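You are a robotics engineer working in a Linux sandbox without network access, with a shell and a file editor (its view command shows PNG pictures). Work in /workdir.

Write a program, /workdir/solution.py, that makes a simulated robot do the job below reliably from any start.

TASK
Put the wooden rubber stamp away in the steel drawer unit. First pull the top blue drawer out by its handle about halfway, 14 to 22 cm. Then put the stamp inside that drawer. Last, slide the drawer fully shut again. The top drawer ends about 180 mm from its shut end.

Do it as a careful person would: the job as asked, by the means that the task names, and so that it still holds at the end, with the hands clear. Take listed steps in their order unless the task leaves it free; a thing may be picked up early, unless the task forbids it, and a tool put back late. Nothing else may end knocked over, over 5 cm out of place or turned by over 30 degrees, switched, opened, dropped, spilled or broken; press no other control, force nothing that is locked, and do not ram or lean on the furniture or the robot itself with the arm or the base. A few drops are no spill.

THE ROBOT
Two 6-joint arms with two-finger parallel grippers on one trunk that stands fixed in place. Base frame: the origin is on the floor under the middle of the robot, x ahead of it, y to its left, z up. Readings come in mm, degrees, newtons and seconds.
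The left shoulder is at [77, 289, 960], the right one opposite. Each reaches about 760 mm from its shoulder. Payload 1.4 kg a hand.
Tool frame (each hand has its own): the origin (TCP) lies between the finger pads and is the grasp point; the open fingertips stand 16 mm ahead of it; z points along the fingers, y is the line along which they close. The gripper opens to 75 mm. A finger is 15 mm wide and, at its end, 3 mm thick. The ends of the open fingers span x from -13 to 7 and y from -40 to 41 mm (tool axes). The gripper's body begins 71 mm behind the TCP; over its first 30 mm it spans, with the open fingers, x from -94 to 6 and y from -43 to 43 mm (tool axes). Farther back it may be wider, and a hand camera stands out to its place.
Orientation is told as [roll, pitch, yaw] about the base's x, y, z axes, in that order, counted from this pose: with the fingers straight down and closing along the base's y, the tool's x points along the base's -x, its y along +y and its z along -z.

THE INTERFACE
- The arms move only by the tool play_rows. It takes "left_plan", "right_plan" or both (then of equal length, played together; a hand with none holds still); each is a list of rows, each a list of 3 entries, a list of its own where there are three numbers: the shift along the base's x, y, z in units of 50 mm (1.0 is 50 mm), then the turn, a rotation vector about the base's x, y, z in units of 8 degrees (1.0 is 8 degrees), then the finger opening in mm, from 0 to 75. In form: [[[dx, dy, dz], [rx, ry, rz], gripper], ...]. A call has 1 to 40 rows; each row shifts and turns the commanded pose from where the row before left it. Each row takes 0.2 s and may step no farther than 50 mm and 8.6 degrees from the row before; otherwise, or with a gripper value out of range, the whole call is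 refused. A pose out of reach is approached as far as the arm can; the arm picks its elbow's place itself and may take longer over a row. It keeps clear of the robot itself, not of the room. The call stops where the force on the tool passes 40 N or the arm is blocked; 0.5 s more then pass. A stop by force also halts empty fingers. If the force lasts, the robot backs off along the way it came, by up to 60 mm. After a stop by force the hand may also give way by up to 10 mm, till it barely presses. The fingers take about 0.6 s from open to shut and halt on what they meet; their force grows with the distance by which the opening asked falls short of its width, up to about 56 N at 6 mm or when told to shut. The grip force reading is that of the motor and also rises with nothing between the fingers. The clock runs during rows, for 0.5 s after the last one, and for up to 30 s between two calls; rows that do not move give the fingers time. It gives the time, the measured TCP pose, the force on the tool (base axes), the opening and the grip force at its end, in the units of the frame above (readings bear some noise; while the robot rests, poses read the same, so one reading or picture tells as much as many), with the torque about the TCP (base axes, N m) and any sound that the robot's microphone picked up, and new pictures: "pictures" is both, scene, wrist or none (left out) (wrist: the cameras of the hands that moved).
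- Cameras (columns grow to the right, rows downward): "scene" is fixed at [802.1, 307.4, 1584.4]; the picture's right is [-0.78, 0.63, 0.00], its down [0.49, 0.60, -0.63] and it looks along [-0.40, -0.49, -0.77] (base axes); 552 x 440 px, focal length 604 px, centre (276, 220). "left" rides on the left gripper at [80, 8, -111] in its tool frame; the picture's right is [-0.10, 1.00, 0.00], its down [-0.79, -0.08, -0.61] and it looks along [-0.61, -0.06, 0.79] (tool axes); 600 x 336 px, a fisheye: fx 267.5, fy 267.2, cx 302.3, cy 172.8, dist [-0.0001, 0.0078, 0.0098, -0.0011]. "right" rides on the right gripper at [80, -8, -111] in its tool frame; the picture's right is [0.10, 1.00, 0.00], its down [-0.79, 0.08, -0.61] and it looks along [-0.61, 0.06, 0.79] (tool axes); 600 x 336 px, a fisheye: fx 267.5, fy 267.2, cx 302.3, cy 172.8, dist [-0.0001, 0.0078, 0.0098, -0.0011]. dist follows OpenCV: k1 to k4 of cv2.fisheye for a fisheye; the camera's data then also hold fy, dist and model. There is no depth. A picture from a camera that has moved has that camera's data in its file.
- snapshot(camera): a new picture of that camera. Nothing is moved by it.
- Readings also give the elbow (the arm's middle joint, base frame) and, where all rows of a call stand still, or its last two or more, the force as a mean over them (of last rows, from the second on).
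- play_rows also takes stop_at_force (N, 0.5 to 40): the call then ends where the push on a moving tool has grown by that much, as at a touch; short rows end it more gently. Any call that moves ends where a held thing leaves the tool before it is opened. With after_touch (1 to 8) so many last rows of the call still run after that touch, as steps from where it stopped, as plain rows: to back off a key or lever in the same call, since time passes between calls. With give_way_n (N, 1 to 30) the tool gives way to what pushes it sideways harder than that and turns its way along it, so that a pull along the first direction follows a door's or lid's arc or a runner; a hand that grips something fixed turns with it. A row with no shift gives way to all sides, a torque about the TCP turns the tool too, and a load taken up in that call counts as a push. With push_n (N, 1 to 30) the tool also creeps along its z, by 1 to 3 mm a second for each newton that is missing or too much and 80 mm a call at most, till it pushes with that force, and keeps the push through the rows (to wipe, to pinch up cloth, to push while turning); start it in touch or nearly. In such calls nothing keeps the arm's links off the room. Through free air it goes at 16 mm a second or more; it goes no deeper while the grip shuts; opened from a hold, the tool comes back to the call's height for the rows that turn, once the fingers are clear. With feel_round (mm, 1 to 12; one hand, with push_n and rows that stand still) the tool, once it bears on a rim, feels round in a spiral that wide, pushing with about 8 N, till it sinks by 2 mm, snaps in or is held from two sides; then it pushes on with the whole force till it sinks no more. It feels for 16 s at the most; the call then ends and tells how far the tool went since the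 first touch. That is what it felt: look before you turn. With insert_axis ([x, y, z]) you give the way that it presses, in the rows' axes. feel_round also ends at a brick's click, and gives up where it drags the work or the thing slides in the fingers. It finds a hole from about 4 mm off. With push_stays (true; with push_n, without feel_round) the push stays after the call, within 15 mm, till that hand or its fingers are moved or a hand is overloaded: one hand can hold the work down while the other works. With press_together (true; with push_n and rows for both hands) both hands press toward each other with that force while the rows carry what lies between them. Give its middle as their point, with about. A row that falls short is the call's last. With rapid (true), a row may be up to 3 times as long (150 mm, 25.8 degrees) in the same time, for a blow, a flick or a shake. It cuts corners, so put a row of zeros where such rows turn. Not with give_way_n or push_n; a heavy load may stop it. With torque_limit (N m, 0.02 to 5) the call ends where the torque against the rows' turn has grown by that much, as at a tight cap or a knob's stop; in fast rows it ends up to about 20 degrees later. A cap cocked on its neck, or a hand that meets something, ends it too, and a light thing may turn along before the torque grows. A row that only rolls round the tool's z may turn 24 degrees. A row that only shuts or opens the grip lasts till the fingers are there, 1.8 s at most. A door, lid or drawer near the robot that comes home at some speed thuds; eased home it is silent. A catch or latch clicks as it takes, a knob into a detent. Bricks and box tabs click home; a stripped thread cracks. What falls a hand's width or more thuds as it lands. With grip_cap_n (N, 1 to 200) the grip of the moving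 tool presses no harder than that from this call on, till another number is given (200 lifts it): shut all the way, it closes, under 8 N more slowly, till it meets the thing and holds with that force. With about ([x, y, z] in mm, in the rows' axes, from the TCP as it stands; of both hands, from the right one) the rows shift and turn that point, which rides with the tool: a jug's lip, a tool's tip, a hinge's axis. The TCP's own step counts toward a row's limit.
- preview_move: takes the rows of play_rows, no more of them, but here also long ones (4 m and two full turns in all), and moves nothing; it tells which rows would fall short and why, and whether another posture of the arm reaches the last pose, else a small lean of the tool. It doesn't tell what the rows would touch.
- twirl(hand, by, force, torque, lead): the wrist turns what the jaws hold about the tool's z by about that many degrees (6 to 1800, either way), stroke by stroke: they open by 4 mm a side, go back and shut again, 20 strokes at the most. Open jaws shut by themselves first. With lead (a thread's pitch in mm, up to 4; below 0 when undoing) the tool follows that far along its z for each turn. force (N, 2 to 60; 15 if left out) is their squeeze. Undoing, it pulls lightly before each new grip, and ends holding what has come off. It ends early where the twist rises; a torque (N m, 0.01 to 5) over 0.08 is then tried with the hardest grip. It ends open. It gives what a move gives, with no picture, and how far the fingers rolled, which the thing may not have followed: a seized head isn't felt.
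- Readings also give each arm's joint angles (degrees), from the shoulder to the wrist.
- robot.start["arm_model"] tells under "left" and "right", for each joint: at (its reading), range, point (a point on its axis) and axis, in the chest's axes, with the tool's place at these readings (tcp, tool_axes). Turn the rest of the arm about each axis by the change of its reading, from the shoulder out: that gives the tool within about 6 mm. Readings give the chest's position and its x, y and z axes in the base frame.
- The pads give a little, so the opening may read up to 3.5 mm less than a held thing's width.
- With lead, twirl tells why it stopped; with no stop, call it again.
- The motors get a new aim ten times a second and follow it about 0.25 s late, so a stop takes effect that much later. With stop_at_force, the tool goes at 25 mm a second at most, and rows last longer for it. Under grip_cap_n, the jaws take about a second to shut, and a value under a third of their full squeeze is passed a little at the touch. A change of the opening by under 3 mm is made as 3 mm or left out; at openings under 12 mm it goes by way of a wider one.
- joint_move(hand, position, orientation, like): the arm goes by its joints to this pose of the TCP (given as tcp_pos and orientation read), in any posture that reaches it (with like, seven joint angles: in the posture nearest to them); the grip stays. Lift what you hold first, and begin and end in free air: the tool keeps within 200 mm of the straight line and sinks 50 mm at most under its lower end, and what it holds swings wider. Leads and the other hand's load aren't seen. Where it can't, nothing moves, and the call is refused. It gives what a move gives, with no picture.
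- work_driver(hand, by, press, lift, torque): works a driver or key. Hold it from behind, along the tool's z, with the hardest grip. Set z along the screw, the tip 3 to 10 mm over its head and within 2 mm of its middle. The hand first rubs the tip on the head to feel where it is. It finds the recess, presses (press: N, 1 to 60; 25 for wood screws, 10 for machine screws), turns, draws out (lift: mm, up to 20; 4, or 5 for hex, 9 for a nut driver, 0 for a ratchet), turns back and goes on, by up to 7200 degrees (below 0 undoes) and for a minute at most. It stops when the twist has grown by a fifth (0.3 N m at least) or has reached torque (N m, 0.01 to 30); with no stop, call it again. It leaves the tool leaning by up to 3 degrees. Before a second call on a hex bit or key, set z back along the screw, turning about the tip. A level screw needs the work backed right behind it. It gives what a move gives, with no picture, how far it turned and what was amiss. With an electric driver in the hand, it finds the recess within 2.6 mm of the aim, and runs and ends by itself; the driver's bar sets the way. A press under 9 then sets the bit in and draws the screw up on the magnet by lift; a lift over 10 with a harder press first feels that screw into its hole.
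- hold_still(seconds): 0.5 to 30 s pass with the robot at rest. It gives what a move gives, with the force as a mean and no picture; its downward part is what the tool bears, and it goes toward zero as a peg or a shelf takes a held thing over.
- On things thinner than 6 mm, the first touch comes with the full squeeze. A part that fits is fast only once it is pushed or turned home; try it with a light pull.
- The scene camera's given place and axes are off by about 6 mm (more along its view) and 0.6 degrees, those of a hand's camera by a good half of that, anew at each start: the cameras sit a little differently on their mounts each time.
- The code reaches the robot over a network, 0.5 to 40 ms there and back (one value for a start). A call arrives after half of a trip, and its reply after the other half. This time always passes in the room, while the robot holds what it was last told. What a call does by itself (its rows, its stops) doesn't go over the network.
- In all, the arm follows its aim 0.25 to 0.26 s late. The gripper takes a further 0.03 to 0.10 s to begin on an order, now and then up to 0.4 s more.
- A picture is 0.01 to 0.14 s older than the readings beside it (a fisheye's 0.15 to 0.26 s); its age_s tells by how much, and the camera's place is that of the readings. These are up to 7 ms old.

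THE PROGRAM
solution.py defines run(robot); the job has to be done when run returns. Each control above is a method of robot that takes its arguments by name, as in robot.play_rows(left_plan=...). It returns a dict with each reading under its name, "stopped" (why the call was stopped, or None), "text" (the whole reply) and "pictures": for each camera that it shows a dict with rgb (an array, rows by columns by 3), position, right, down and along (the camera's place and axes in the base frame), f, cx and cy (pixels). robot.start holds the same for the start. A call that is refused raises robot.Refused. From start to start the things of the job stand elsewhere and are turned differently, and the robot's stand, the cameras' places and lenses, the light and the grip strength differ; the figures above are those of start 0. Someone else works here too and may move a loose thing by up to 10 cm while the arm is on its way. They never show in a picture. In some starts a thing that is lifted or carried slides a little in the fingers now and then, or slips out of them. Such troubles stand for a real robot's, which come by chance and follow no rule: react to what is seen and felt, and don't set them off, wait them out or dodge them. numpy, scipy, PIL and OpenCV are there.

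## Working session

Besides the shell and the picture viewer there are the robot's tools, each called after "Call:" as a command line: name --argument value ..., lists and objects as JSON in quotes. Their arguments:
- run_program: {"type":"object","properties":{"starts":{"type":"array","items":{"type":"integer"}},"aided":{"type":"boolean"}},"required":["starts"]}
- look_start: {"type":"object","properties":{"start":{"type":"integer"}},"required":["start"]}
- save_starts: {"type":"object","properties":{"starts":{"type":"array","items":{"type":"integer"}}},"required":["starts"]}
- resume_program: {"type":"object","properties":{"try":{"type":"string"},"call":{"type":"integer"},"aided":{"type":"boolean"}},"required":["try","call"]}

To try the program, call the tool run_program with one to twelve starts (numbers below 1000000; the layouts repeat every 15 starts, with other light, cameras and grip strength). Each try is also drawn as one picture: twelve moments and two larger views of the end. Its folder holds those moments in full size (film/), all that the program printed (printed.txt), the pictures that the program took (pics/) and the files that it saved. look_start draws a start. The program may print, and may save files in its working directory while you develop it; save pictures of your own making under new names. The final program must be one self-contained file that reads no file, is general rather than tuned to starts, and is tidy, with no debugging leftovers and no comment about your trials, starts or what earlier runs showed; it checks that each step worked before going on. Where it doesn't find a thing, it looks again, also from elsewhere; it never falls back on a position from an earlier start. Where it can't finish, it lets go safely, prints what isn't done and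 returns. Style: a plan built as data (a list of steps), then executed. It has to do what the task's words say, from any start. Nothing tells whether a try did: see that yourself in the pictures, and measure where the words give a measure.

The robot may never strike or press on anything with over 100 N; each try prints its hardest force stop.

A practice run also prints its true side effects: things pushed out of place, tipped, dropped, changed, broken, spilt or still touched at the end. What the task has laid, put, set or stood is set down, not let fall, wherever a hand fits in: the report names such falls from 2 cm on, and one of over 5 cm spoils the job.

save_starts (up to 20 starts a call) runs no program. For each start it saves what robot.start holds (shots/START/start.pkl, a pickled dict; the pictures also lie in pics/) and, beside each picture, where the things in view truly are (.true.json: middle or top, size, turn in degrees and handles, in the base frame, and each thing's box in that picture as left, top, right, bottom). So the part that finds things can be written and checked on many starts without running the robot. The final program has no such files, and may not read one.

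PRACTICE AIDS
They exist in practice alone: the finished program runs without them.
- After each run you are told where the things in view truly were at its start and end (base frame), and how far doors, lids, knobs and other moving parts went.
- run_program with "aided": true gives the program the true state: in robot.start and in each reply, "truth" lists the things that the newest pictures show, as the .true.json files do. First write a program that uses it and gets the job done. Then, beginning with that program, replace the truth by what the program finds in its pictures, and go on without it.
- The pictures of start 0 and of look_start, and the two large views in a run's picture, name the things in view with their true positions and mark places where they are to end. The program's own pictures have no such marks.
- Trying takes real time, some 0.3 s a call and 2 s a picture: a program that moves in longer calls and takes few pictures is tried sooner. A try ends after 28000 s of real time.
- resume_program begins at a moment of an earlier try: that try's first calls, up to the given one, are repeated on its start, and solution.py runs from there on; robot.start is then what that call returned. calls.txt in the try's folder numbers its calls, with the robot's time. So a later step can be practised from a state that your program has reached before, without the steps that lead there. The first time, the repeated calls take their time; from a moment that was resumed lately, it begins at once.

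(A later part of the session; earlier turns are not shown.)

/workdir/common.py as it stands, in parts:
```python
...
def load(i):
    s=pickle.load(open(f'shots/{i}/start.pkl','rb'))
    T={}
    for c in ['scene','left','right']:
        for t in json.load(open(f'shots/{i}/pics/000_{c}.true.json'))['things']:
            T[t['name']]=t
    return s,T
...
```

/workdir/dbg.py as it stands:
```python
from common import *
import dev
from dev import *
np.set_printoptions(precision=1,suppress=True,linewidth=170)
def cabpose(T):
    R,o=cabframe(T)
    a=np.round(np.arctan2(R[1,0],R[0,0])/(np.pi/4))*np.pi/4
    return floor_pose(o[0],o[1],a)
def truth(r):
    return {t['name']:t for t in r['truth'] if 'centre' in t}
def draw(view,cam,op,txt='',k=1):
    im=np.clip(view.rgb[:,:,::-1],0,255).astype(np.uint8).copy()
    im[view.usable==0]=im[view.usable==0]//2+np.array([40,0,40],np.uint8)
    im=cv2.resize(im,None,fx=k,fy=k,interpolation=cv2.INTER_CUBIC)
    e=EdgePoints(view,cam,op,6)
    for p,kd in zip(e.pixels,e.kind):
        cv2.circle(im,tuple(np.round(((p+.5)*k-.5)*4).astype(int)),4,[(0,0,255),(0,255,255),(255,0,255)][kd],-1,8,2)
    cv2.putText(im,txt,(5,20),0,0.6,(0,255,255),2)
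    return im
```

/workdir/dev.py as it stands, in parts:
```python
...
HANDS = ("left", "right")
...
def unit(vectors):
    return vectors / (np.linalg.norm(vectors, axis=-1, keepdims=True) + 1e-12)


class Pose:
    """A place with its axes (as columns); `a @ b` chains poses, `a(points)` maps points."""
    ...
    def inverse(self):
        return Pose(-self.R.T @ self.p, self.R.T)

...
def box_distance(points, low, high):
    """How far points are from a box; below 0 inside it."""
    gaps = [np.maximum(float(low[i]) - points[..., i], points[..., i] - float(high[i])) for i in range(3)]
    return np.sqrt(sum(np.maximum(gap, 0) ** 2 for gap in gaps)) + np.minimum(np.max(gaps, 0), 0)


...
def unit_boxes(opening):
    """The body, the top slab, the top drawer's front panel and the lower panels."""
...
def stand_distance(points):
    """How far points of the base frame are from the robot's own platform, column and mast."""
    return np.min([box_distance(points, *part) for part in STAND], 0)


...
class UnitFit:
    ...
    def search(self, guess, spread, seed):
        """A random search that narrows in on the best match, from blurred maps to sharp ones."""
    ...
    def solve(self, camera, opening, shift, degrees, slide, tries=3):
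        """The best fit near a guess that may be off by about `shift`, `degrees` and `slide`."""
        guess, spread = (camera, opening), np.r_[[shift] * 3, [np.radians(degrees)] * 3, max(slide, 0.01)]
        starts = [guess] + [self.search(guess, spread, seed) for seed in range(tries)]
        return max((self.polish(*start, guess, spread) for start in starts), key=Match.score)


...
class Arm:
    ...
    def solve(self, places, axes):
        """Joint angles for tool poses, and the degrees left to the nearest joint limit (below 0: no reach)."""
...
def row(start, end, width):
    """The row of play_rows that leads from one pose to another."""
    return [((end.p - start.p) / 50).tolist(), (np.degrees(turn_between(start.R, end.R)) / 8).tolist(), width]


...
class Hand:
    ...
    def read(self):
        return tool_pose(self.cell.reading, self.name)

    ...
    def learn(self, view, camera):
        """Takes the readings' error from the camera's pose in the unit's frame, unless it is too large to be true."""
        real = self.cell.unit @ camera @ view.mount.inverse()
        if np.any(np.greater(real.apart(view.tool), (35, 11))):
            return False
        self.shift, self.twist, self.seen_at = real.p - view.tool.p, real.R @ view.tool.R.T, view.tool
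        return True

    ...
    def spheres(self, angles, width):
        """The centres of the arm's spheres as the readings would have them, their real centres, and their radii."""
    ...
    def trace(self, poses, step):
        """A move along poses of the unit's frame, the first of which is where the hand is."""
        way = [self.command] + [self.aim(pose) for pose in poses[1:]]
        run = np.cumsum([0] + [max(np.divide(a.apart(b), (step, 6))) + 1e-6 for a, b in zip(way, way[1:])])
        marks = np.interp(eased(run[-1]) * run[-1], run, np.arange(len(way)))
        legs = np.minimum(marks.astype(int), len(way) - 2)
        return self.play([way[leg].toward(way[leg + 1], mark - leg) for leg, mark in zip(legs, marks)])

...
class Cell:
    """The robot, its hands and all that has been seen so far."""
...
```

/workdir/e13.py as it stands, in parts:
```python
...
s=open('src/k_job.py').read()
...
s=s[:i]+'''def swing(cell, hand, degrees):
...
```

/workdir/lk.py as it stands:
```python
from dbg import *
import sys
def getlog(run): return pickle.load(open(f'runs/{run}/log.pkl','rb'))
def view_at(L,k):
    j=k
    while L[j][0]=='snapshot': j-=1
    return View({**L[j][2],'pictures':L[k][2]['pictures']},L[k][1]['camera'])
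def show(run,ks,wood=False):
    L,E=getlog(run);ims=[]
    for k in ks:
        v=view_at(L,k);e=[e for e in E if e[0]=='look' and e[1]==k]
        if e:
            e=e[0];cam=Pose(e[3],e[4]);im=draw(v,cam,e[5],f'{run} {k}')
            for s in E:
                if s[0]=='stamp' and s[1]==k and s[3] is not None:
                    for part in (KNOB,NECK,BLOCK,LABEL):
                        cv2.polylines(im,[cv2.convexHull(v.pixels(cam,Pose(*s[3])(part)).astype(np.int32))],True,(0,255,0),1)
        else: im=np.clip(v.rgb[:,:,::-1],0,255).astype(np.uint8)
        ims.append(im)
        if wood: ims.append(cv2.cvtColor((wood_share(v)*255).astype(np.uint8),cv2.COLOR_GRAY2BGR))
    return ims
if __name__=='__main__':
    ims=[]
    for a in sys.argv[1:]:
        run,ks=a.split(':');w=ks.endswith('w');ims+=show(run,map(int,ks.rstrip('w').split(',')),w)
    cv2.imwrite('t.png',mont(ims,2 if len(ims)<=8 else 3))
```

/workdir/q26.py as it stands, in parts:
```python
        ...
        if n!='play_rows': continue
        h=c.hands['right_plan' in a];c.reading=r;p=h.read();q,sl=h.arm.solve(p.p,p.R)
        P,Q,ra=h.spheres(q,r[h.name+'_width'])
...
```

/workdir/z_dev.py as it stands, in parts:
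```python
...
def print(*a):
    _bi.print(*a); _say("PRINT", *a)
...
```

View /workdir/runs/025_start540006/film.png

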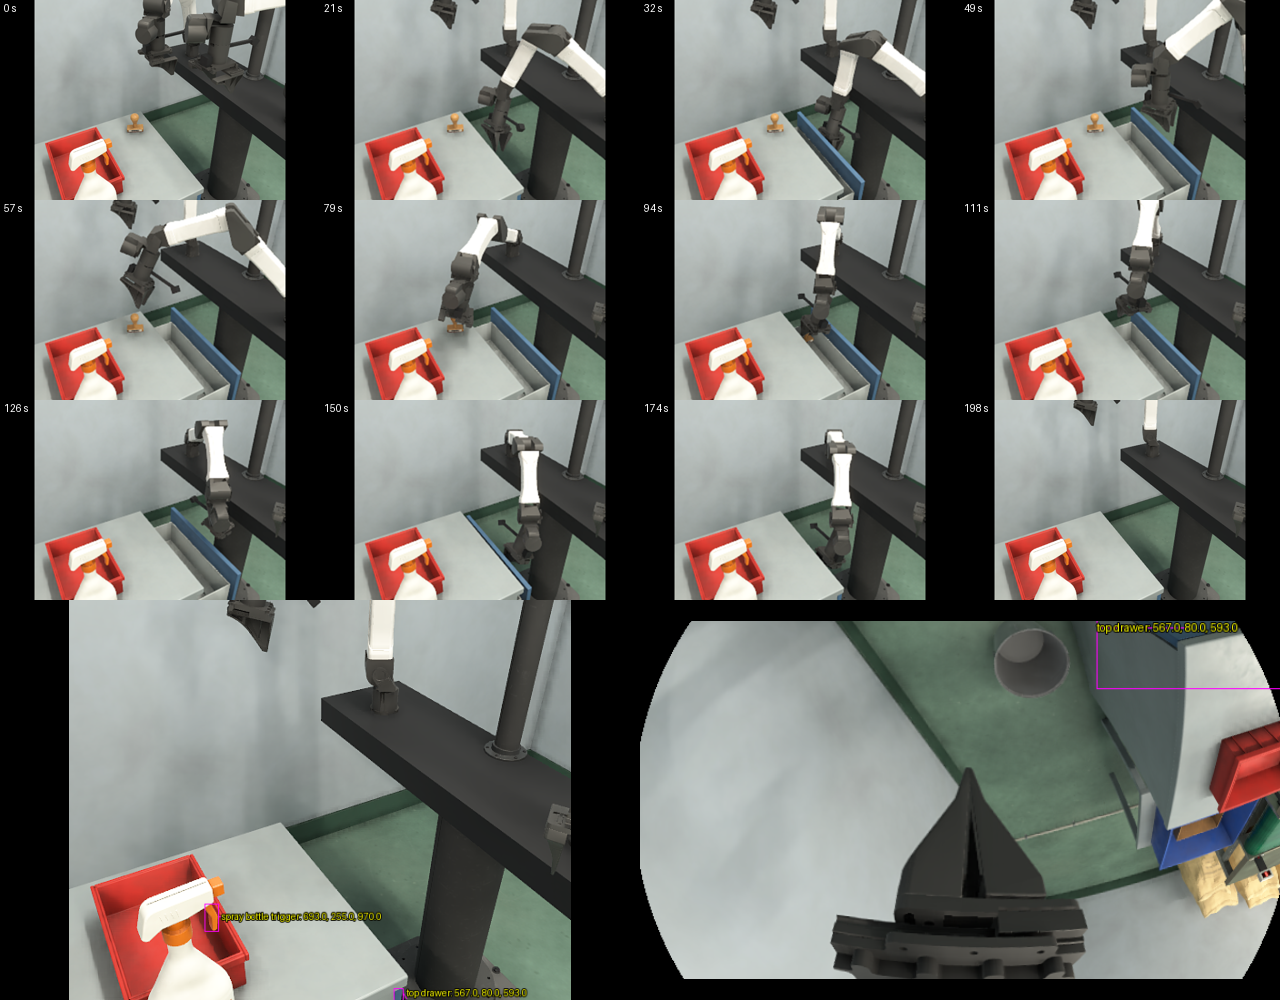

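```bash
cd /workdir && sed -n '/plan_pick/,/plan_push/p' runs/025_start560016/trace.txt | cut -c1-230; grep -h "plan_set_down" runs/025*/trace.txt; cat > q37.py <<'E'
from lk import *
import sys
run=sys.argv[1];L,E=getlog(run)
class FR:
    def __init__(s,st): s.start=st
c=Cell(FR(L[0][2]));c.unit=cabpose(load(int(run.split('start')[1])%15)[1])
looks={e[1]:e for e in E if e[0]=='look' and e[6]}
op=float(sys.argv[2])
for k,(n,a,r) in enumerate(L):
    if k in looks:
        e=looks[k];c.hands[HANDS.index(e[2])].learn(view_at(L,k),Pose(e[3],e[4]))
    if n!='play_rows' or str(k) not in sys.argv[3:]: continue
    h=c.hands['right_plan' in a];c.reading=r;p=h.read();q,sl=h.arm.solve(p.p,p.R)
    P,Q,ra=h.spheres(q,r[h.name+'_width']);out=[]
    for nm,X in(('stand read',P),('stand real',Q)):
        D=stand_distance(X)-ra;out.append((nm,round(float(D.min()),1),int(D.argmin()),X[D.argmin()].round().tolist()))
    for nm,b in (('slab',unit_boxes(op)[1]),('panel',unit_boxes(op)[2])):
        D=box_distance(c.unit.inverse()(Q),*b)-ra;out.append((nm,round(float(D[:24].min()),1),int(D[:24].argmin()),round(float(D[24:].min()),1),24+int(D[24:].argmin())))
    print(k,out,np.degrees(q).round(),r[h.name+'_torque'])
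E
OMP_NUM_THREADS=1 python q37.py 025_start560016 160.4 55 56 57 58 59 60
```

```text
  plan_pick ['right', ('z', [-0.24, 0.14, -0.96], 'x', [0.5, 0.87, 0.0])] 1.0s
  route 0.0s
32 l t57.9 at [  73.2 -363.5 1008.3] lag [-0.2 -0.  -5.5] 0.8d F [-0.2  1.1 -1.6] w 34.2 op None  
  route 0.0s
33 r t62.3 at [-78.6 110.9 879.5] lag [ 1.  -0.7  5.2] 0.6d F [-3.1 -2.9  0.9] w 66.1 op None  
34 r t63.0 at [-78.6 111.1 879.2] lag [ 1.  -0.5  4.9] 0.6d F [2.4 1.2 1.1] w 66.1 op None  
  LOOK 35 True n83 s0.67 m0.52 op 157.6 true None shift [ 3.2 11.8 -5.2] twist [ 2.  -0.3 -2. ] 0.9s
  STAMP right (array([-102. ,  122.7,  779. ]), 'standing', False, 0.92, 1.0) true None 0.5s
36 r t65.9 at [-94.2 118.6 835.3] lag [ 0.8 -0.5  6.7] 0.5d F [6.  3.2 0.9] w 66.1 op None  
37 r t66.6 at [-94.2 118.6 835.3] lag [ 0.8 -0.5  6.7] 0.5d F [4.7 3.4 0.9] w 66.1 op None  
  LOOK 38 True n86 s0.81 m0.75 op 157.6 true None shift [ 4.6 10.2 -3.6] twist [ 1.7 -0.5 -1.8] 0.6s
  STAMP right (array([-101.8,  122.7,  779. ]), 'standing', False, 0.93, 1.0) true None 0.5s
39 r t69.2 at [-101.5  125.1  796.1] lag [-0.1 -3.4  6.4] 0.8d F [6.2 4.1 2.2] w 66.1 op None  
40 r t69.9 at [-101.5  125.1  796.2] lag [-0.1 -3.4  6.5] 0.9d F [2.4 2.  1.7] w 66.1 op None  
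  LOOK 41 True n73 s0.79 m0.62 op 157.6 true None shift [ 4.4  9.8 -2.2] twist [ 1.6 -0.7 -1.9] 0.5s
  FOLLOW [-102.1  121.2  778.1] ov 0.96 in tool [-3.3 -0.2 -3.8] tilt 0.7 true None 0.0s
42 r t71.5 at [-101.1  125.5  796.7] lag [ 0.5 -2.6  5.6] 0.4d F [5.5 3.8 0.8] w 27.7 op None  
43 r t73.3 at [-101.7  125.9  836.5] lag [ 0.9 -1.4 -1.2] 0.3d F [ 5.7  4.8 -2.2] w 27.7 op None  
44 r t74.0 at [-101.7  125.8  836.6] lag [ 0.9 -1.5 -1.1] 0.3d F [ 2.7  1.4 -1.8] w 27.7 op None  
  LOOK 45 True n84 s0.77 m0.74 op 157.6 true None shift [ 5.2  9.3 -3.1] twist [ 1.9 -0.6 -1.9] 0.5s
  FOLLOW [-101.8  120.6  817.2] ov 0.97 in tool [-4.5 -0.1 -4.8] tilt 0.5 true None 0.0s
  plan_set_down [(array([ 20.2, 114.4, 602.7]), 'z', [-0.27, 0.01, -0.96], 'x', [-0.0, 1.0, 0.01]), 0.91, 1.13] 0.1s
  plan_carry 30 0.0s
46 r t76.9 at [ 20.6 116.7 825.8] lag [ 0.4  2.2 -5.9] 1.2d F [-2.7 -4.5 -1.5] w 27.7 op None  
47 r t77.6 at [ 20.7 116.7 825.7] lag [ 0.5  2.2 -6. ] 1.2d F [-3.4 -3.1 -1.4] w 27.7 op None  
  LOOK 48 True n53 s0.59 m0.52 op 157.6 true None shift [ 6.6 13.5 -0.7] twist [ 0.8  4.3 -0.8] 1.0s
  FOLLOW [ 20.5 116.8 808.5] ov 0.97 in tool [-3.9 -0.2 -4.4] tilt 3.4 true None 0.0s
49 r t80.9 at [ 20.3 115.1 749.7] lag [2.2 0.4 3.2] 0.2d F [3.  3.  1.4] w 27.7 op None  
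50 r t81.6 at [ 20.2 115.1 749.7] lag [2.1 0.4 3.2] 0.2d F [2.2 3.3 2.1] w 27.7 op None  
  LOOK 51 True n53 s0.58 m0.53 op 157.6 true None shift [ 9.2 15.9  7.5] twist [ 0.7 10.3 -1.9] 0.5s
  FOLLOW [ 19.7 113.2 736.7] ov 0.96 in tool [-4.6  0.2 -3.5] tilt 5.3 true None 0.0s
52 r t84.3 at [ 19.3 113.5 682.3] lag [ 1.1 -0.8  3.3] 0.3d F [6.1 6.2 4. ] w 27.7 op None  
53 r t85.0 at [ 19.3 113.3 682.3] lag [ 1.1 -1.   3.3] 0.3d F [3.  2.5 1.8] w 27.7 op None  
  LOOK 54 True n40 s0.60 m0.78 op 157.6 true None shift [ 0.  13.8 12.1] twist [ 1.4  9.2 -1.6] 0.6s
  FOLLOW [ 12.8 106.7 665.6] ov 0.96 in tool [-4.9  0.7 -2.4] tilt 1.7 true None 0.0s
55 r t87.5 at [ 23.  116.2 627.6] lag [-2.  -1.4  4.7] 0.4d F [-0.9  1.6  1.2] w 27.7 op None  
56 r t88.3 at [ 24.6 118.1 620.5] lag [-0.4  0.5  3.6] 0.5d F [2.6 2.7 2.8] w 27.7 op None  
57 r t89.4 at [ 22.7 115.4 619.4] lag [-2.3 -2.2  6.5] 0.5d F [3.  3.6 3.9] w 27.7 op None  
58 r t90.5 at [ 20.1 112.4 617.6] lag [-4.9 -5.2  8.7] 1.2d F [1.4 3.5 4.1] w 27.7 op None  ['the right forearm leant on something, up to 4 N']
59 r t91.6 at [ 18.4 110.5 616.5] lag [-6.5 -7.1 11.6] 1.7d F [2.9 5.2 5. ] w 27.7 op None  ['the right forearm leant on something, up to 7 N']
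60 r t92.7 at [ 17.8 110.4 617.5] lag [-0.6 -0.1  1. ] 0.1d F [1.  2.4 0.1] w 27.7 op None  ['the right forearm leant on something, up to 5 N']
61 r t93.8 at [ 17.7 110.  617.3] lag [-0.7 -0.5  0.8] 0.2d F [-1.1 -0.1 -0.6] w 49.8 op None  
62 r t97.1 at [ 19.5 113.8 798.1] lag [ 1.7  3.8 -6.7] 1.2d F [-2.3 -1.6 -2.4] w 49.8 op None  
63 r t97.8 at [ 19.6 113.6 797.9] lag [ 1.8  3.6 -6.9] 1.2d F [-1.3 -0.9 -1.8] w 49.8 op None  
  LOOK 64 True n43 s0.59 m0.59 op 157.6 true None shift [ 8.1 15.8  4.3] twist [ 1.8  7.1 -2.1] 0.6s
  STAMP right (array([  0.1, 109.7, 584. ]), 'standing', True, 0.84, 1.0) true None 0.3s
  plan_push ['right', 1.0, 2.0, 0.0, 0.0, 19.0, 47.64, [-26.0, 711.0]] 0.5s
  plan_set_down [(array([ 13.6, 141.5, 608.1]), 'z', [-0.28, 0.34, -0.9], 'x', [-0.0, -0.94, -0.35]), 0.71, 0.94] 0.1s
  plan_set_down [(array([ 21.4, 113.7, 601.1]), 'z', [-0.28, 0.01, -0.96], 'x', [0.0, 1.0, 0.01]), 1.0, 1.23] 0.1s
  plan_set_down [(array([ 27.1, 121.7, 601.7]), 'z', [-0.27, -0.01, -0.96], 'x', [-0.01, 1.0, -0.0]), 0.73, 0.96] 0.1s
  plan_set_down [(array([ 19.5, 114. , 605.8]), 'z', [-0.27, -0.0, -0.96], 'x', [-0.0, 1.0, -0.0]), 1.1, 1.33] 0.1s
  plan_set_down [(array([ 23. , 130.5, 601.9]), 'z', [-0.28, -0.17, -0.95], 'x', [0.01, 0.98, -0.18]), 1.17, 1.4] 0.1s
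  plan_set_down [(array([ 20.2, 114.4, 602.7]), 'z', [-0.27, 0.01, -0.96], 'x', [-0.0, 1.0, 0.01]), 0.91, 1.13] 0.1s
55 [('stand read', 114.7, 0, [147.0, -202.0, 1002.0]), ('stand real', 101.7, 11, [279.0, 9.0, 856.0]), ('slab', 38.5, 16, 36.8, 45), ('panel', 29.3, 22, 18.3, 34)] [ 48.  69.  86.  20.  -4. -44.] [-0.04, 0.05, 0.03]
56 [('stand read', 112.6, 0, [148.0, -201.0, 1000.0]), ('stand real', 100.9, 11, [278.0, 8.0, 849.0]), ('slab', 33.4, 16, 40.3, 50), ('panel', 25.8, 22, 17.0, 34)] [ 48.  71.  85.  20.  -4. -44.] [-0.02, 0.02, 0.01]
57 [('stand read', 112.0, 0, [148.0, -201.0, 999.0]), ('stand real', 101.2, 11, [278.0, 8.0, 848.0]), ('slab', 32.8, 16, 39.2, 50), ('panel', 26.5, 22, 18.4, 34)] [ 48.  71.  85.  19.  -4. -44.] [-0.01, 0.0, 0.02]
58 [('stand read', 111.2, 0, [148.0, -201.0, 998.0]), ('stand real', 101.1, 11, [278.0, 9.0, 846.0]), ('slab', 32.0, 16, 38.1, 50), ('panel', 27.2, 22, 20.0, 34)] [ 48.  71.  85.  18.  -4. -44.] [-0.01, -0.01, 0.02]
59 [('stand read', 110.8, 0, [148.0, -201.0, 998.0]), ('stand real', 101.1, 11, [278.0, 9.0, 845.0]), ('slab', 31.5, 16, 37.4, 50), ('panel', 27.7, 22, 21.0, 34)] [ 48.  72.  84.  18.  -4. -44.] [0.06, 0.0, 0.01]
60 [('stand read', 111.1, 0, [148.0, -201.0, 998.0]), ('stand real', 101.9, 11, [279.0, 9.0, 846.0]), ('slab', 31.7, 16, 36.5, 50), ('panel', 28.7, 22, 21.7, 34)] [ 48.  71.  84.  18.  -4. -44.] [0.03, -0.06, 0.0]
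```

View /workdir/runs/025_start560016/film.png

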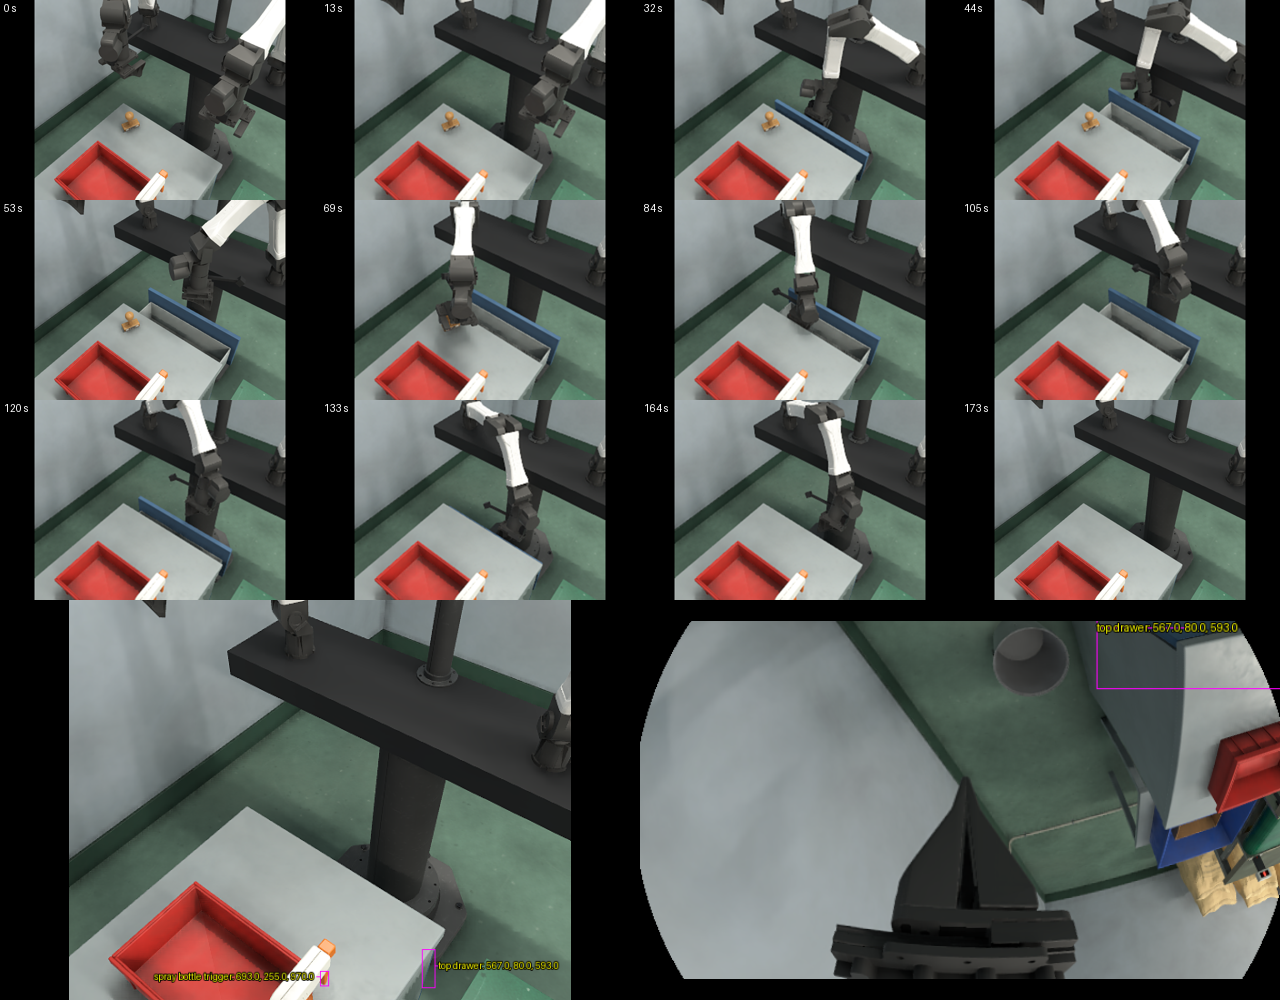

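```bash
cd /workdir && python lk.py 025_start560016:45,48,51,54,64,30; cat src/c_unit.py
```

```text
# ---------------------------------------------------------------- finding the drawer unit

LIGHT, BLUE, STEEL = range(3)


def unit_edges():
    """The unit's visible edges: (from, to, inner side, colour map, seen face, unseen face, moves)."""
    none, edges = np.zeros(3), []

    def rectangle(middle, one, two, face, kind, moves):
        for across, along in ((one, two), (-one, two), (two, one), (-two, one)):
            edges.append((middle + across - along, middle + across + along, -unit(across), kind, face, none, moves))

    def outline(corners, moves, skipped):
        middle, half = (corners[0] + corners[1]) / 2, (corners[1] - corners[0]) / 2
        for seen, unseen in itertools.permutations((EX, -EX, EY, -EY, EZ, -EZ), 2):
            if seen @ unseen == 0 and not any(max(seen @ face, unseen @ face) > 0 for face in skipped):
                at, along = middle + (seen + unseen) * half, np.cross(seen, unseen) * half
                edges.append((at - along, at + along, -unseen, BLUE, seen, unseen, moves))

    rectangle(np.array([(SLAB_FRONT + SLAB_BACK) / 2, 0, TOP_Z]), EX * (SLAB_FRONT - SLAB_BACK) / 2,
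              EY * SLAB_HALF, EZ, LIGHT, False)
    lip = np.array([SLAB_FRONT, 0, SLAB_Z])
    edges.append((lip - EY * FRONT_HALF, lip + EY * FRONT_HALF, EZ, LIGHT, EX, none, False))
    rim = np.array([FRONT_U, 0, PANEL_TOP])
    edges.append((rim - EY * FRONT_HALF, rim + EY * FRONT_HALF, -EX, LIGHT, unit(EX), -EZ, True))
    outline(unit_boxes(0)[2], True, [-EZ])
    outline(unit_boxes(0)[3], False, [EZ])
    for label_z, bar_z in ((LABEL_Z, BAR_Z), (MID_LABEL_Z, MID_BAR_Z), (LOW_LABEL_Z, LOW_BAR_Z)):
        moves = bar_z == BAR_Z
        rectangle(np.array([FRONT_U, 0, label_z]), EY * LABEL_HALF_V, EZ * LABEL_HALF_Z, EX, LIGHT, moves)
        bars = [((0, 12 - BAR_HALF, bar_z), (0, BAR_HALF - 12, bar_z))]
        bars += [((FRONT_U + 6, v, bar_z), (-12, v, bar_z)) for v in (-BAR_HALF, BAR_HALF)]
        for ends in np.array(bars, float):
            edges += [(*ends, none, STEEL, none, none, moves), (*ends[::-1], none, STEEL, none, none, moves)]
    return edges


class EdgePoints:
    """Points along the unit's edges that a view shows, with their pixels and inward normals."""

    def __init__(self, view, camera, opening, spacing):
        parts = []
        for start, end, inner, kind, seen, unseen, moves in unit_edges():
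            if moves and kind == LIGHT and unseen.any() and opening < 40:
                continue
            start, end = start + EX * opening * moves, end + EX * opening * moves
            sight = unit(camera.p - (start + end) / 2)
            if (seen.any() and sight @ seen < 0.04) or (unseen.any() and sight @ unseen > 0):
                continue
            length = np.linalg.norm(end - start)
            shares = (np.arange(60) + 0.5) / 60
            line = start + shares[:, None] * (end - start)
            pixels = view.pixels(camera, line)
            run = np.r_[0, np.cumsum(np.minimum(np.linalg.norm(np.diff(pixels, axis=0), axis=1), 60))]
            count = int(np.clip(run[-1] / spacing, 2, 60))
            points = start + np.interp((np.arange(count) + 0.5) / count * run[-1], run, shares)[:, None] * (end - start)
            along = np.tile((end - start) / length, (count, 1))
            inward = np.tile(inner, (count, 1))
            if kind == STEEL:
                inward = unit(np.cross(along, points - camera.p))
                points = points - BAR_RADIUS * inward
            parts.append(np.c_[points, along, inward, np.full(count, kind), np.full(count, moves)])
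        table = np.vstack(parts) if parts else np.zeros((0, 11))
        points = table[:, :3]
        pixels = view.pixels(camera, points)
        keep = view.shows(pixels) & ((points - camera.p) @ camera.R[:, 2] > 10)
        for low, high in unit_boxes(opening) + well_walls(opening) + [well_floor(opening)]:
            keep &= ray_box(camera.p, points - camera.p, low + 0.5, high - 0.5)[0] > 1
        table = table[keep]
        self.points, self.pixels = points[keep], pixels[keep]
        self.kind, self.moves = table[:, 9].astype(int), table[:, 10] > 0
        along = unit(view.pixels(camera, self.points + table[:, 3:6]) - self.pixels)
        inward = view.pixels(camera, self.points + table[:, 6:9]) - self.pixels
        across = along[:, ::-1] * (1, -1)
        self.normals = across * np.sign((across * inward).sum(1))[:, None]


class Match(collections.namedtuple("Match", "camera opening fitting moves")):
    """A fit's result: for each edge point, how well it fits (0 to 1) and whether it is on the top drawer."""

    def score(self, points=slice(None)):
        """The number of points that fit, times their share."""
        return self.fitting[points].sum() ** 2 / max(len(self.fitting[points]), 1)

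    def share(self, points=slice(None)):
        return self.fitting[points].sum() / max(len(self.fitting[points]), 1)

    def places_camera(self):
        return self.score() > 18 and self.share() > 0.4

    def _shows(self, points):
        return self.score(points) > 3 and self.share(points) > 0.25

    def shows_drawer(self):
        return self.places_camera() and self._shows(self.moves)

    def measures_opening(self):
        return self.shows_drawer() and self._shows(~self.moves)


class UnitFit:
    """Fits the camera's pose in the unit's frame, and the drawer's opening, to the edges in a view."""

    def __init__(self, view):
        self.view = view
        self.maps = np.dstack([view.light / 0.35, np.clip(view.blue_green, -0.1, 0.35) / 0.25,
                               -np.clip(view.green_red + 0.5 * view.blue_green, 0, 0.6) / 0.25])
        self.slopes = {}

    def _slopes(self, blur):
        """Column and row slopes of each map, scaled so that a clear step gives about one."""
        if blur not in self.slopes:
            smooth = cv2.GaussianBlur(self.maps, (0, 0), blur) * (2.5 * (blur ** 2 + 1) ** 0.5)
            inside = cv2.erode(self.view.usable, np.ones((3, 3), np.uint8))[..., None]
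            self.slopes[blur] = [cv2.Sobel(smooth, cv2.CV_32F, *order, scale=1 / 8) * inside
                                 for order in ((1, 0), (0, 1))]
        return self.slopes[blur]

    def _response(self, edges, pixels, blur):
        """How clearly the expected step shows at pixels (..., points, 2)."""
        index = np.arange(len(edges.kind))
        across, down = (sample(slope, pixels)[..., index, edges.kind] for slope in self._slopes(blur))
        normal_x, normal_y = edges.normals.T
        return across * normal_x + down * normal_y - 0.5 * np.abs(across * normal_y - down * normal_x)

    def _pivot(self, camera):
        return camera.p if self.view.mount is None else (camera @ self.view.mount.inverse()).p

    def _shifted_pixels(self, edges, camera, steps):
        """Pixels of the edge points for each of many steps of (shift, turn, opening)."""
        pivot, turns = self._pivot(camera), turn(steps[:, 3:6])
        places = turns @ (camera.p - pivot) + pivot + steps[:, :3]
        points = edges.points + (steps[:, 6:] * edges.moves)[..., None] * EX
        return self.view.project((points - places[:, None]) @ (turns @ camera.R))

    def _offset(self, camera, opening, guess):
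        shift = self._pivot(camera) - self._pivot(guess[0])
        return np.r_[shift, turn_between(guess[0].R, camera.R), opening - guess[1]]

    def search(self, guess, spread, seed):
        """A random search that narrows in on the best match, from blurred maps to sharp ones."""
        random = np.random.default_rng(seed)
        camera, opening = guess
        scatter = np.diag(spread ** 2)
        for blur in (7, 7, 5, 5, 3, 3, 2, 2)[2 * (seed % 3):]:
            edges = EdgePoints(self.view, camera, opening, 12)
            if len(edges.kind) < 10:
                break
            steps = random.multivariate_normal(np.zeros(7), scatter, 700)
            steps[0] = 0
            match = np.tanh(np.maximum(self._response(edges, self._shifted_pixels(edges, camera, steps), blur), 0))
            stray = (((steps + self._offset(camera, opening, guess)) / spread) ** 2).sum(1)
            best = steps[np.argsort(0.002 * stray - match.mean(1))[:25]]
            step = best[:8].mean(0)
            scatter = 0.75 * np.cov(best.T) + 0.15 * scatter
            camera, opening = camera.nudged(step, self._pivot(camera)), opening + step[6]
        return camera, opening

    def matches(self, edges, reach):
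        """For each edge point, how far along its normal the picture's edge lies, and how clear it is."""
        offsets = np.arange(-reach, reach + 0.25, 0.5)
        response = self._response(edges, edges.pixels + offsets[:, None, None] * edges.normals, 1)
        best = (np.tanh(response / 2) * np.exp(-0.5 * (offsets[:, None] / reach) ** 2)).argmax(0)
        index = np.arange(len(best))
        for _ in range(3):
            near = np.clip(best + np.array([[0], [-1], [1]]), 0, len(offsets) - 1)
            best = near[response[near, index].argmax(0), index]
        clear = np.clip((response[best, index] - 0.15) / 0.45, 0, 1) * (np.abs(offsets[best]) < reach)
        return offsets[best], clear

    def polish(self, camera, opening, guess, spread):
        """Least squares on the nearest edges."""
        probes = np.diag([0.5, 0.5, 0.5, 0.002, 0.002, 0.002, 0.5])
        for reach in (6, 5, 4, 3, 3, 3):
            edges = EdgePoints(self.view, camera, opening, 6)
            if len(edges.kind) < 10:
                return Match(camera, opening, 0.0 * edges.kind, edges.moves)
            offsets, clear = self.matches(edges, reach)
            moved = self._shifted_pixels(edges, camera, probes) - edges.pixels
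            slopes = (moved * edges.normals).sum(-1).T / np.diag(probes)
            step = np.zeros(7)
            for _ in range(4):
                weights = 0.3 * clear / (1 + ((offsets - slopes @ step) / (reach / 3)) ** 2) ** 2
                system = (slopes.T * weights) @ slopes + np.diag(spread ** -2.0)
                pull = slopes.T @ (weights * offsets) - self._offset(camera, opening, guess) / spread ** 2
                step = np.linalg.solve(system, pull)
            camera, opening = camera.nudged(step, self._pivot(camera)), opening + step[6]
        return Match(camera, opening, clear * np.exp(-0.5 * ((offsets - slopes @ step) / 1.2) ** 2), edges.moves)

    def scan(self, camera):
        """The opening at which the top drawer's edges show best from this camera pose."""
        def clearness(opening):
            edges = EdgePoints(self.view, camera, opening, 12)
            return np.tanh(np.maximum(self._response(edges, edges.pixels, 2), 0)) @ edges.moves

        return max(np.arange(0, 280, 4.0), key=clearness)

    def solve(self, camera, opening, shift, degrees, slide, tries=3):
        """The best fit near a guess that may be off by about `shift`, `degrees` and `slide`."""
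        guess, spread = (camera, opening), np.r_[[shift] * 3, [np.radians(degrees)] * 3, max(slide, 0.01)]
        starts = [guess] + [self.search(guess, spread, seed) for seed in range(tries)]
        return max((self.polish(*start, guess, spread) for start in starts), key=Match.score)
```

View /workdir/t.png

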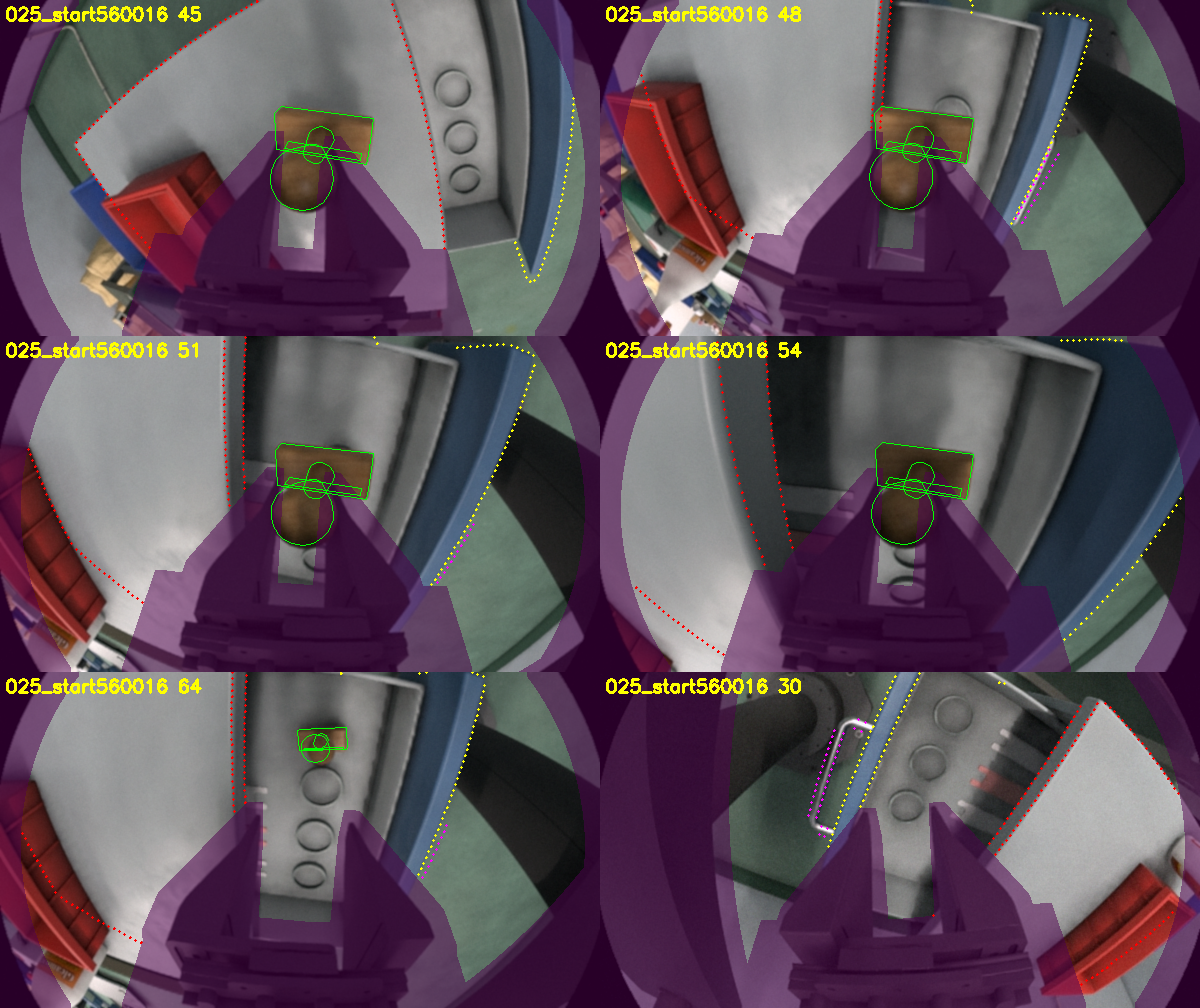

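```bash
cd /workdir && cat > q38.py <<'E'
import glob,re,sys,numpy as np
np.set_printoptions(precision=1,suppress=True,linewidth=220)
num=r'\[\s*(-?[\d.]+)\s*,?\s+(-?[\d.]+)\s*,?\s+(-?[\d.]+)\s*\]'
for pat in sys.argv[1:]:
  for f in sorted(glob.glob(f'runs/{pat}*/trace.txt')):
    T=[];on=False;last=None;low=1e9
    for l in open(f):
        if 'plan_set_down' in l: on=True;T=[last];goal=float(re.search(num,l)[3])
        if 'plan_push' in l: break
        m=re.search(r'LOOK \d+ (\w+).*shift '+num+' twist '+num,l)
        if m:
            last=list(map(float,m.groups()[1:]))
            if on: T.append(last)
        m=re.search(r't[\d.]+ at '+num,l)
        if m and on: low=min(low,float(m[3]))
    if len(T)<4: continue
    T=np.array(T)[:4];d=np.diff(T,axis=0)
    print(f.split('/')[1].ljust(16),int(f.split('start')[1].split('/')[0])%15,'dtwist',np.linalg.norm(d[:,3:],axis=1),'total v %.1f'%(T[-1,4]-T[0,4]),'dz',d[:,2],'touch-goal %.1f'%(low-goal))
E
python q38.py 015 016 022 024 025
```

```text
015_start268851  6 dtwist [2.8 0.  0. ] total v -2.2 dz [6.5 0.  0. ] touch-goal 0.1
015_start376963  13 dtwist [2.3 0.6 0.9] total v -0.6 dz [ 2.4 -0.5 -1.2] touch-goal 9.6
015_start556787  2 dtwist [1.5 1.1 0.3] total v 0.1 dz [ 4.4 -2.3 -1.8] touch-goal -2.5
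015_start654156  6 dtwist [4.6 0.8 0.7] total v 3.2 dz [ 2.8  3.  -1.1] touch-goal 0.3
015_start684700  10 dtwist [3.8 1.1 0.3] total v 3.1 dz [-3.5  3.3  0.7] touch-goal 0.1
015_start724994  14 dtwist [5.6 0.7 1. ] total v -1.7 dz [-0.9 -1.7  4.7] touch-goal -0.6
015_start776847  12 dtwist [3.7 1.3 1.2] total v -3.9 dz [-20.2   5.4   1.1] touch-goal -4.6
015_start778821  6 dtwist [4.7 2.9 0.8] total v 1.5 dz [ 2.8  0.4 -2.4] touch-goal -1.0
015_start834811  1 dtwist [1.2 0.9 2.5] total v 0.8 dz [ 3.2 -0.3  1.4] touch-goal -0.1
015_start883388  8 dtwist [0.9 0.2 0.7] total v -0.1 dz [ 0.5  2.  -0.1] touch-goal -3.5
015_start968126  11 dtwist [1.2 0.7 0.4] total v -0.3 dz [8.1 2.4 0.3] touch-goal 13.4
015_start989220  0 dtwist [3.2 0.7 0.9] total v 0.6 dz [-8.1  1.3 -0.2] touch-goal -5.0
016_start300000  0 dtwist [0.9 0.7 0.6] total v 1.6 dz [-0.1  2.2  0.6] touch-goal -3.7
016_start300001  1 dtwist [0.6 0.5 1.2] total v 1.2 dz [ 0.7 -0.1  0.7] touch-goal -1.6
016_start300002  2 dtwist [1.4 1.2 0.6] total v -0.6 dz [ 2.2 -0.7 -1.5] touch-goal -1.9
016_start300004  4 dtwist [1.2 0.6 0.6] total v -0.2 dz [ 1.   0.  -1.1] touch-goal 7.3
016_start300006  6 dtwist [4.5 0.8 0.6] total v 3.2 dz [ 4.4  1.7 -3.4] touch-goal 1.7
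016_start300008  8 dtwist [2.2 1.2 0.6] total v 0.8 dz [-3.3  0.6  0.5] touch-goal -4.4
016_start300011  11 dtwist [1.3 0.6 0.5] total v 0.4 dz [14.4 -1.8 -2.4] touch-goal 17.3
016_start300012  12 dtwist [4.  1.2 1.2] total v -4.0 dz [-15.2   0.1   0.4] touch-goal -4.3
016_start300013  13 dtwist [1.4 3.  1.5] total v 2.9 dz [-3.3  5.3  2.9] touch-goal -1.2
016_start300016  1 dtwist [0.4 3.5 4. ] total v 0.1 dz [ 3.  -0.2  2.1] touch-goal 0.7
016_start300021  6 dtwist [1.8 1.7 0.7] total v -0.3 dz [1.4 2.3 1.1] touch-goal -1.1
016_start300036  6 dtwist [1.9 0.9 1.6] total v 3.5 dz [-0.8  4.3  2.8] touch-goal -2.2
022_start300005  5 dtwist [0.8 0.4 3.8] total v -3.5 dz [-3.4  3.2 -3.7] touch-goal -6.4
022_start300009  9 dtwist [3.1 0.6 0.8] total v -0.5 dz [-5.5  2.7  0.9] touch-goal -3.0
022_start300021  6 dtwist [2.2 3.  0.3] total v -0.9 dz [ 0.3 -1.  -0.2] touch-goal -1.3
022_start300028  13 dtwist [2.  1.  2.3] total v 2.9 dz [-5.3  2.8  4.2] touch-goal -3.9
022_start300031  1 dtwist [4.4 2.9 1.1] total v 0.6 dz [ 5.7 -0.8 -1.9] touch-goal -2.1
022_start300036  6 dtwist [4.5 2.8 0.4] total v 1.7 dz [ 4.1 -0.1 -2. ] touch-goal -1.0
022_start300051  6 dtwist [4.2 3.  0.6] total v 1.4 dz [ 3.2 -0.5 -1.8] touch-goal -0.9
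022_start300066  6 dtwist [2.1 3.  0.2] total v -0.8 dz [ 1.8 -2.1 -0.9] touch-goal -1.4
022_start300081  6 dtwist [3.4 0.6 1.3] total v 0.5 dz [7.5 5.4 3.6] touch-goal -0.9
022_start300096  6 dtwist [3.1 2.5 1.9] total v 2.5 dz [-5.7  1.5  2.7] touch-goal -3.9
024_start300000  0 dtwist [2.9 1.  0.7] total v -0.7 dz [-11.9   4.1   1.7] touch-goal -3.8
024_start410016  6 dtwist [4.6 3.3 0.9] total v 1.9 dz [2.9 0.5 0.4] touch-goal -1.2
024_start420006  6 dtwist [4.7 2.8 1.7] total v 3.7 dz [2.  2.4 0.7] touch-goal 0.7
024_start430018  13 dtwist [0.6 1.2 1.7] total v 0.2 dz [ 5.7 -2.2 -0.3] touch-goal -0.8
024_start440011  1 dtwist [0.2 0.5 1.8] total v 1.6 dz [ 4.2 -1.6  0.2] touch-goal 6.1
024_start450002  2 dtwist [0.7 1.  0. ] total v -0.6 dz [ 1.  -1.7  0. ] touch-goal -3.7
024_start460009  4 dtwist [1.2 0.2 0.9] total v -0.1 dz [ 0.3 -0.6 -0.5] touch-goal 8.4
024_start470005  10 dtwist [0.6 1.2 0.3] total v -0.6 dz [-6.   1.1  0.7] touch-goal -3.7
024_start480007  7 dtwist [0.7 0.6 0.1] total v -0.6 dz [-2.3  1.9 -0.5] touch-goal -4.7
024_start490002  12 dtwist [1.9 1.  0.7] total v 0.1 dz [-9.8  2.8  0.5] touch-goal -4.6
024_start500018  8 dtwist [2.4 0.4 0.4] total v 1.4 dz [-3.6 -2.5  6.5] touch-goal -0.4
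024_start510014  14 dtwist [8.8 1.1 1.2] total v -3.3 dz [-8.2 -3.5  0.1] touch-goal -5.9
025_start410016  6 dtwist [1.3 0.5 1.6] total v -1.2 dz [0.  4.  3.6] touch-goal -3.3
025_start520011  6 dtwist [4.8 3.1 1.7] total v 3.3 dz [1.5 3.  0.6] touch-goal -1.8
025_start530016  6 dtwist [4.6 2.1 1.5] total v 1.1 dz [ 3.6  0.8 -2.5] touch-goal 0.6
025_start540006  6 dtwist [2.7 0.9 6.2] total v 4.3 dz [-6.8  6.7  4.5] touch-goal -4.4
025_start550011  6 dtwist [1.7 3.2 0.2] total v -1.4 dz [ 0.1 -1.5 -1.1] touch-goal -2.2
025_start560016  6 dtwist [5.1 6.1 1.3] total v 9.8 dz [2.4 8.2 4.6] touch-goal 13.8
```

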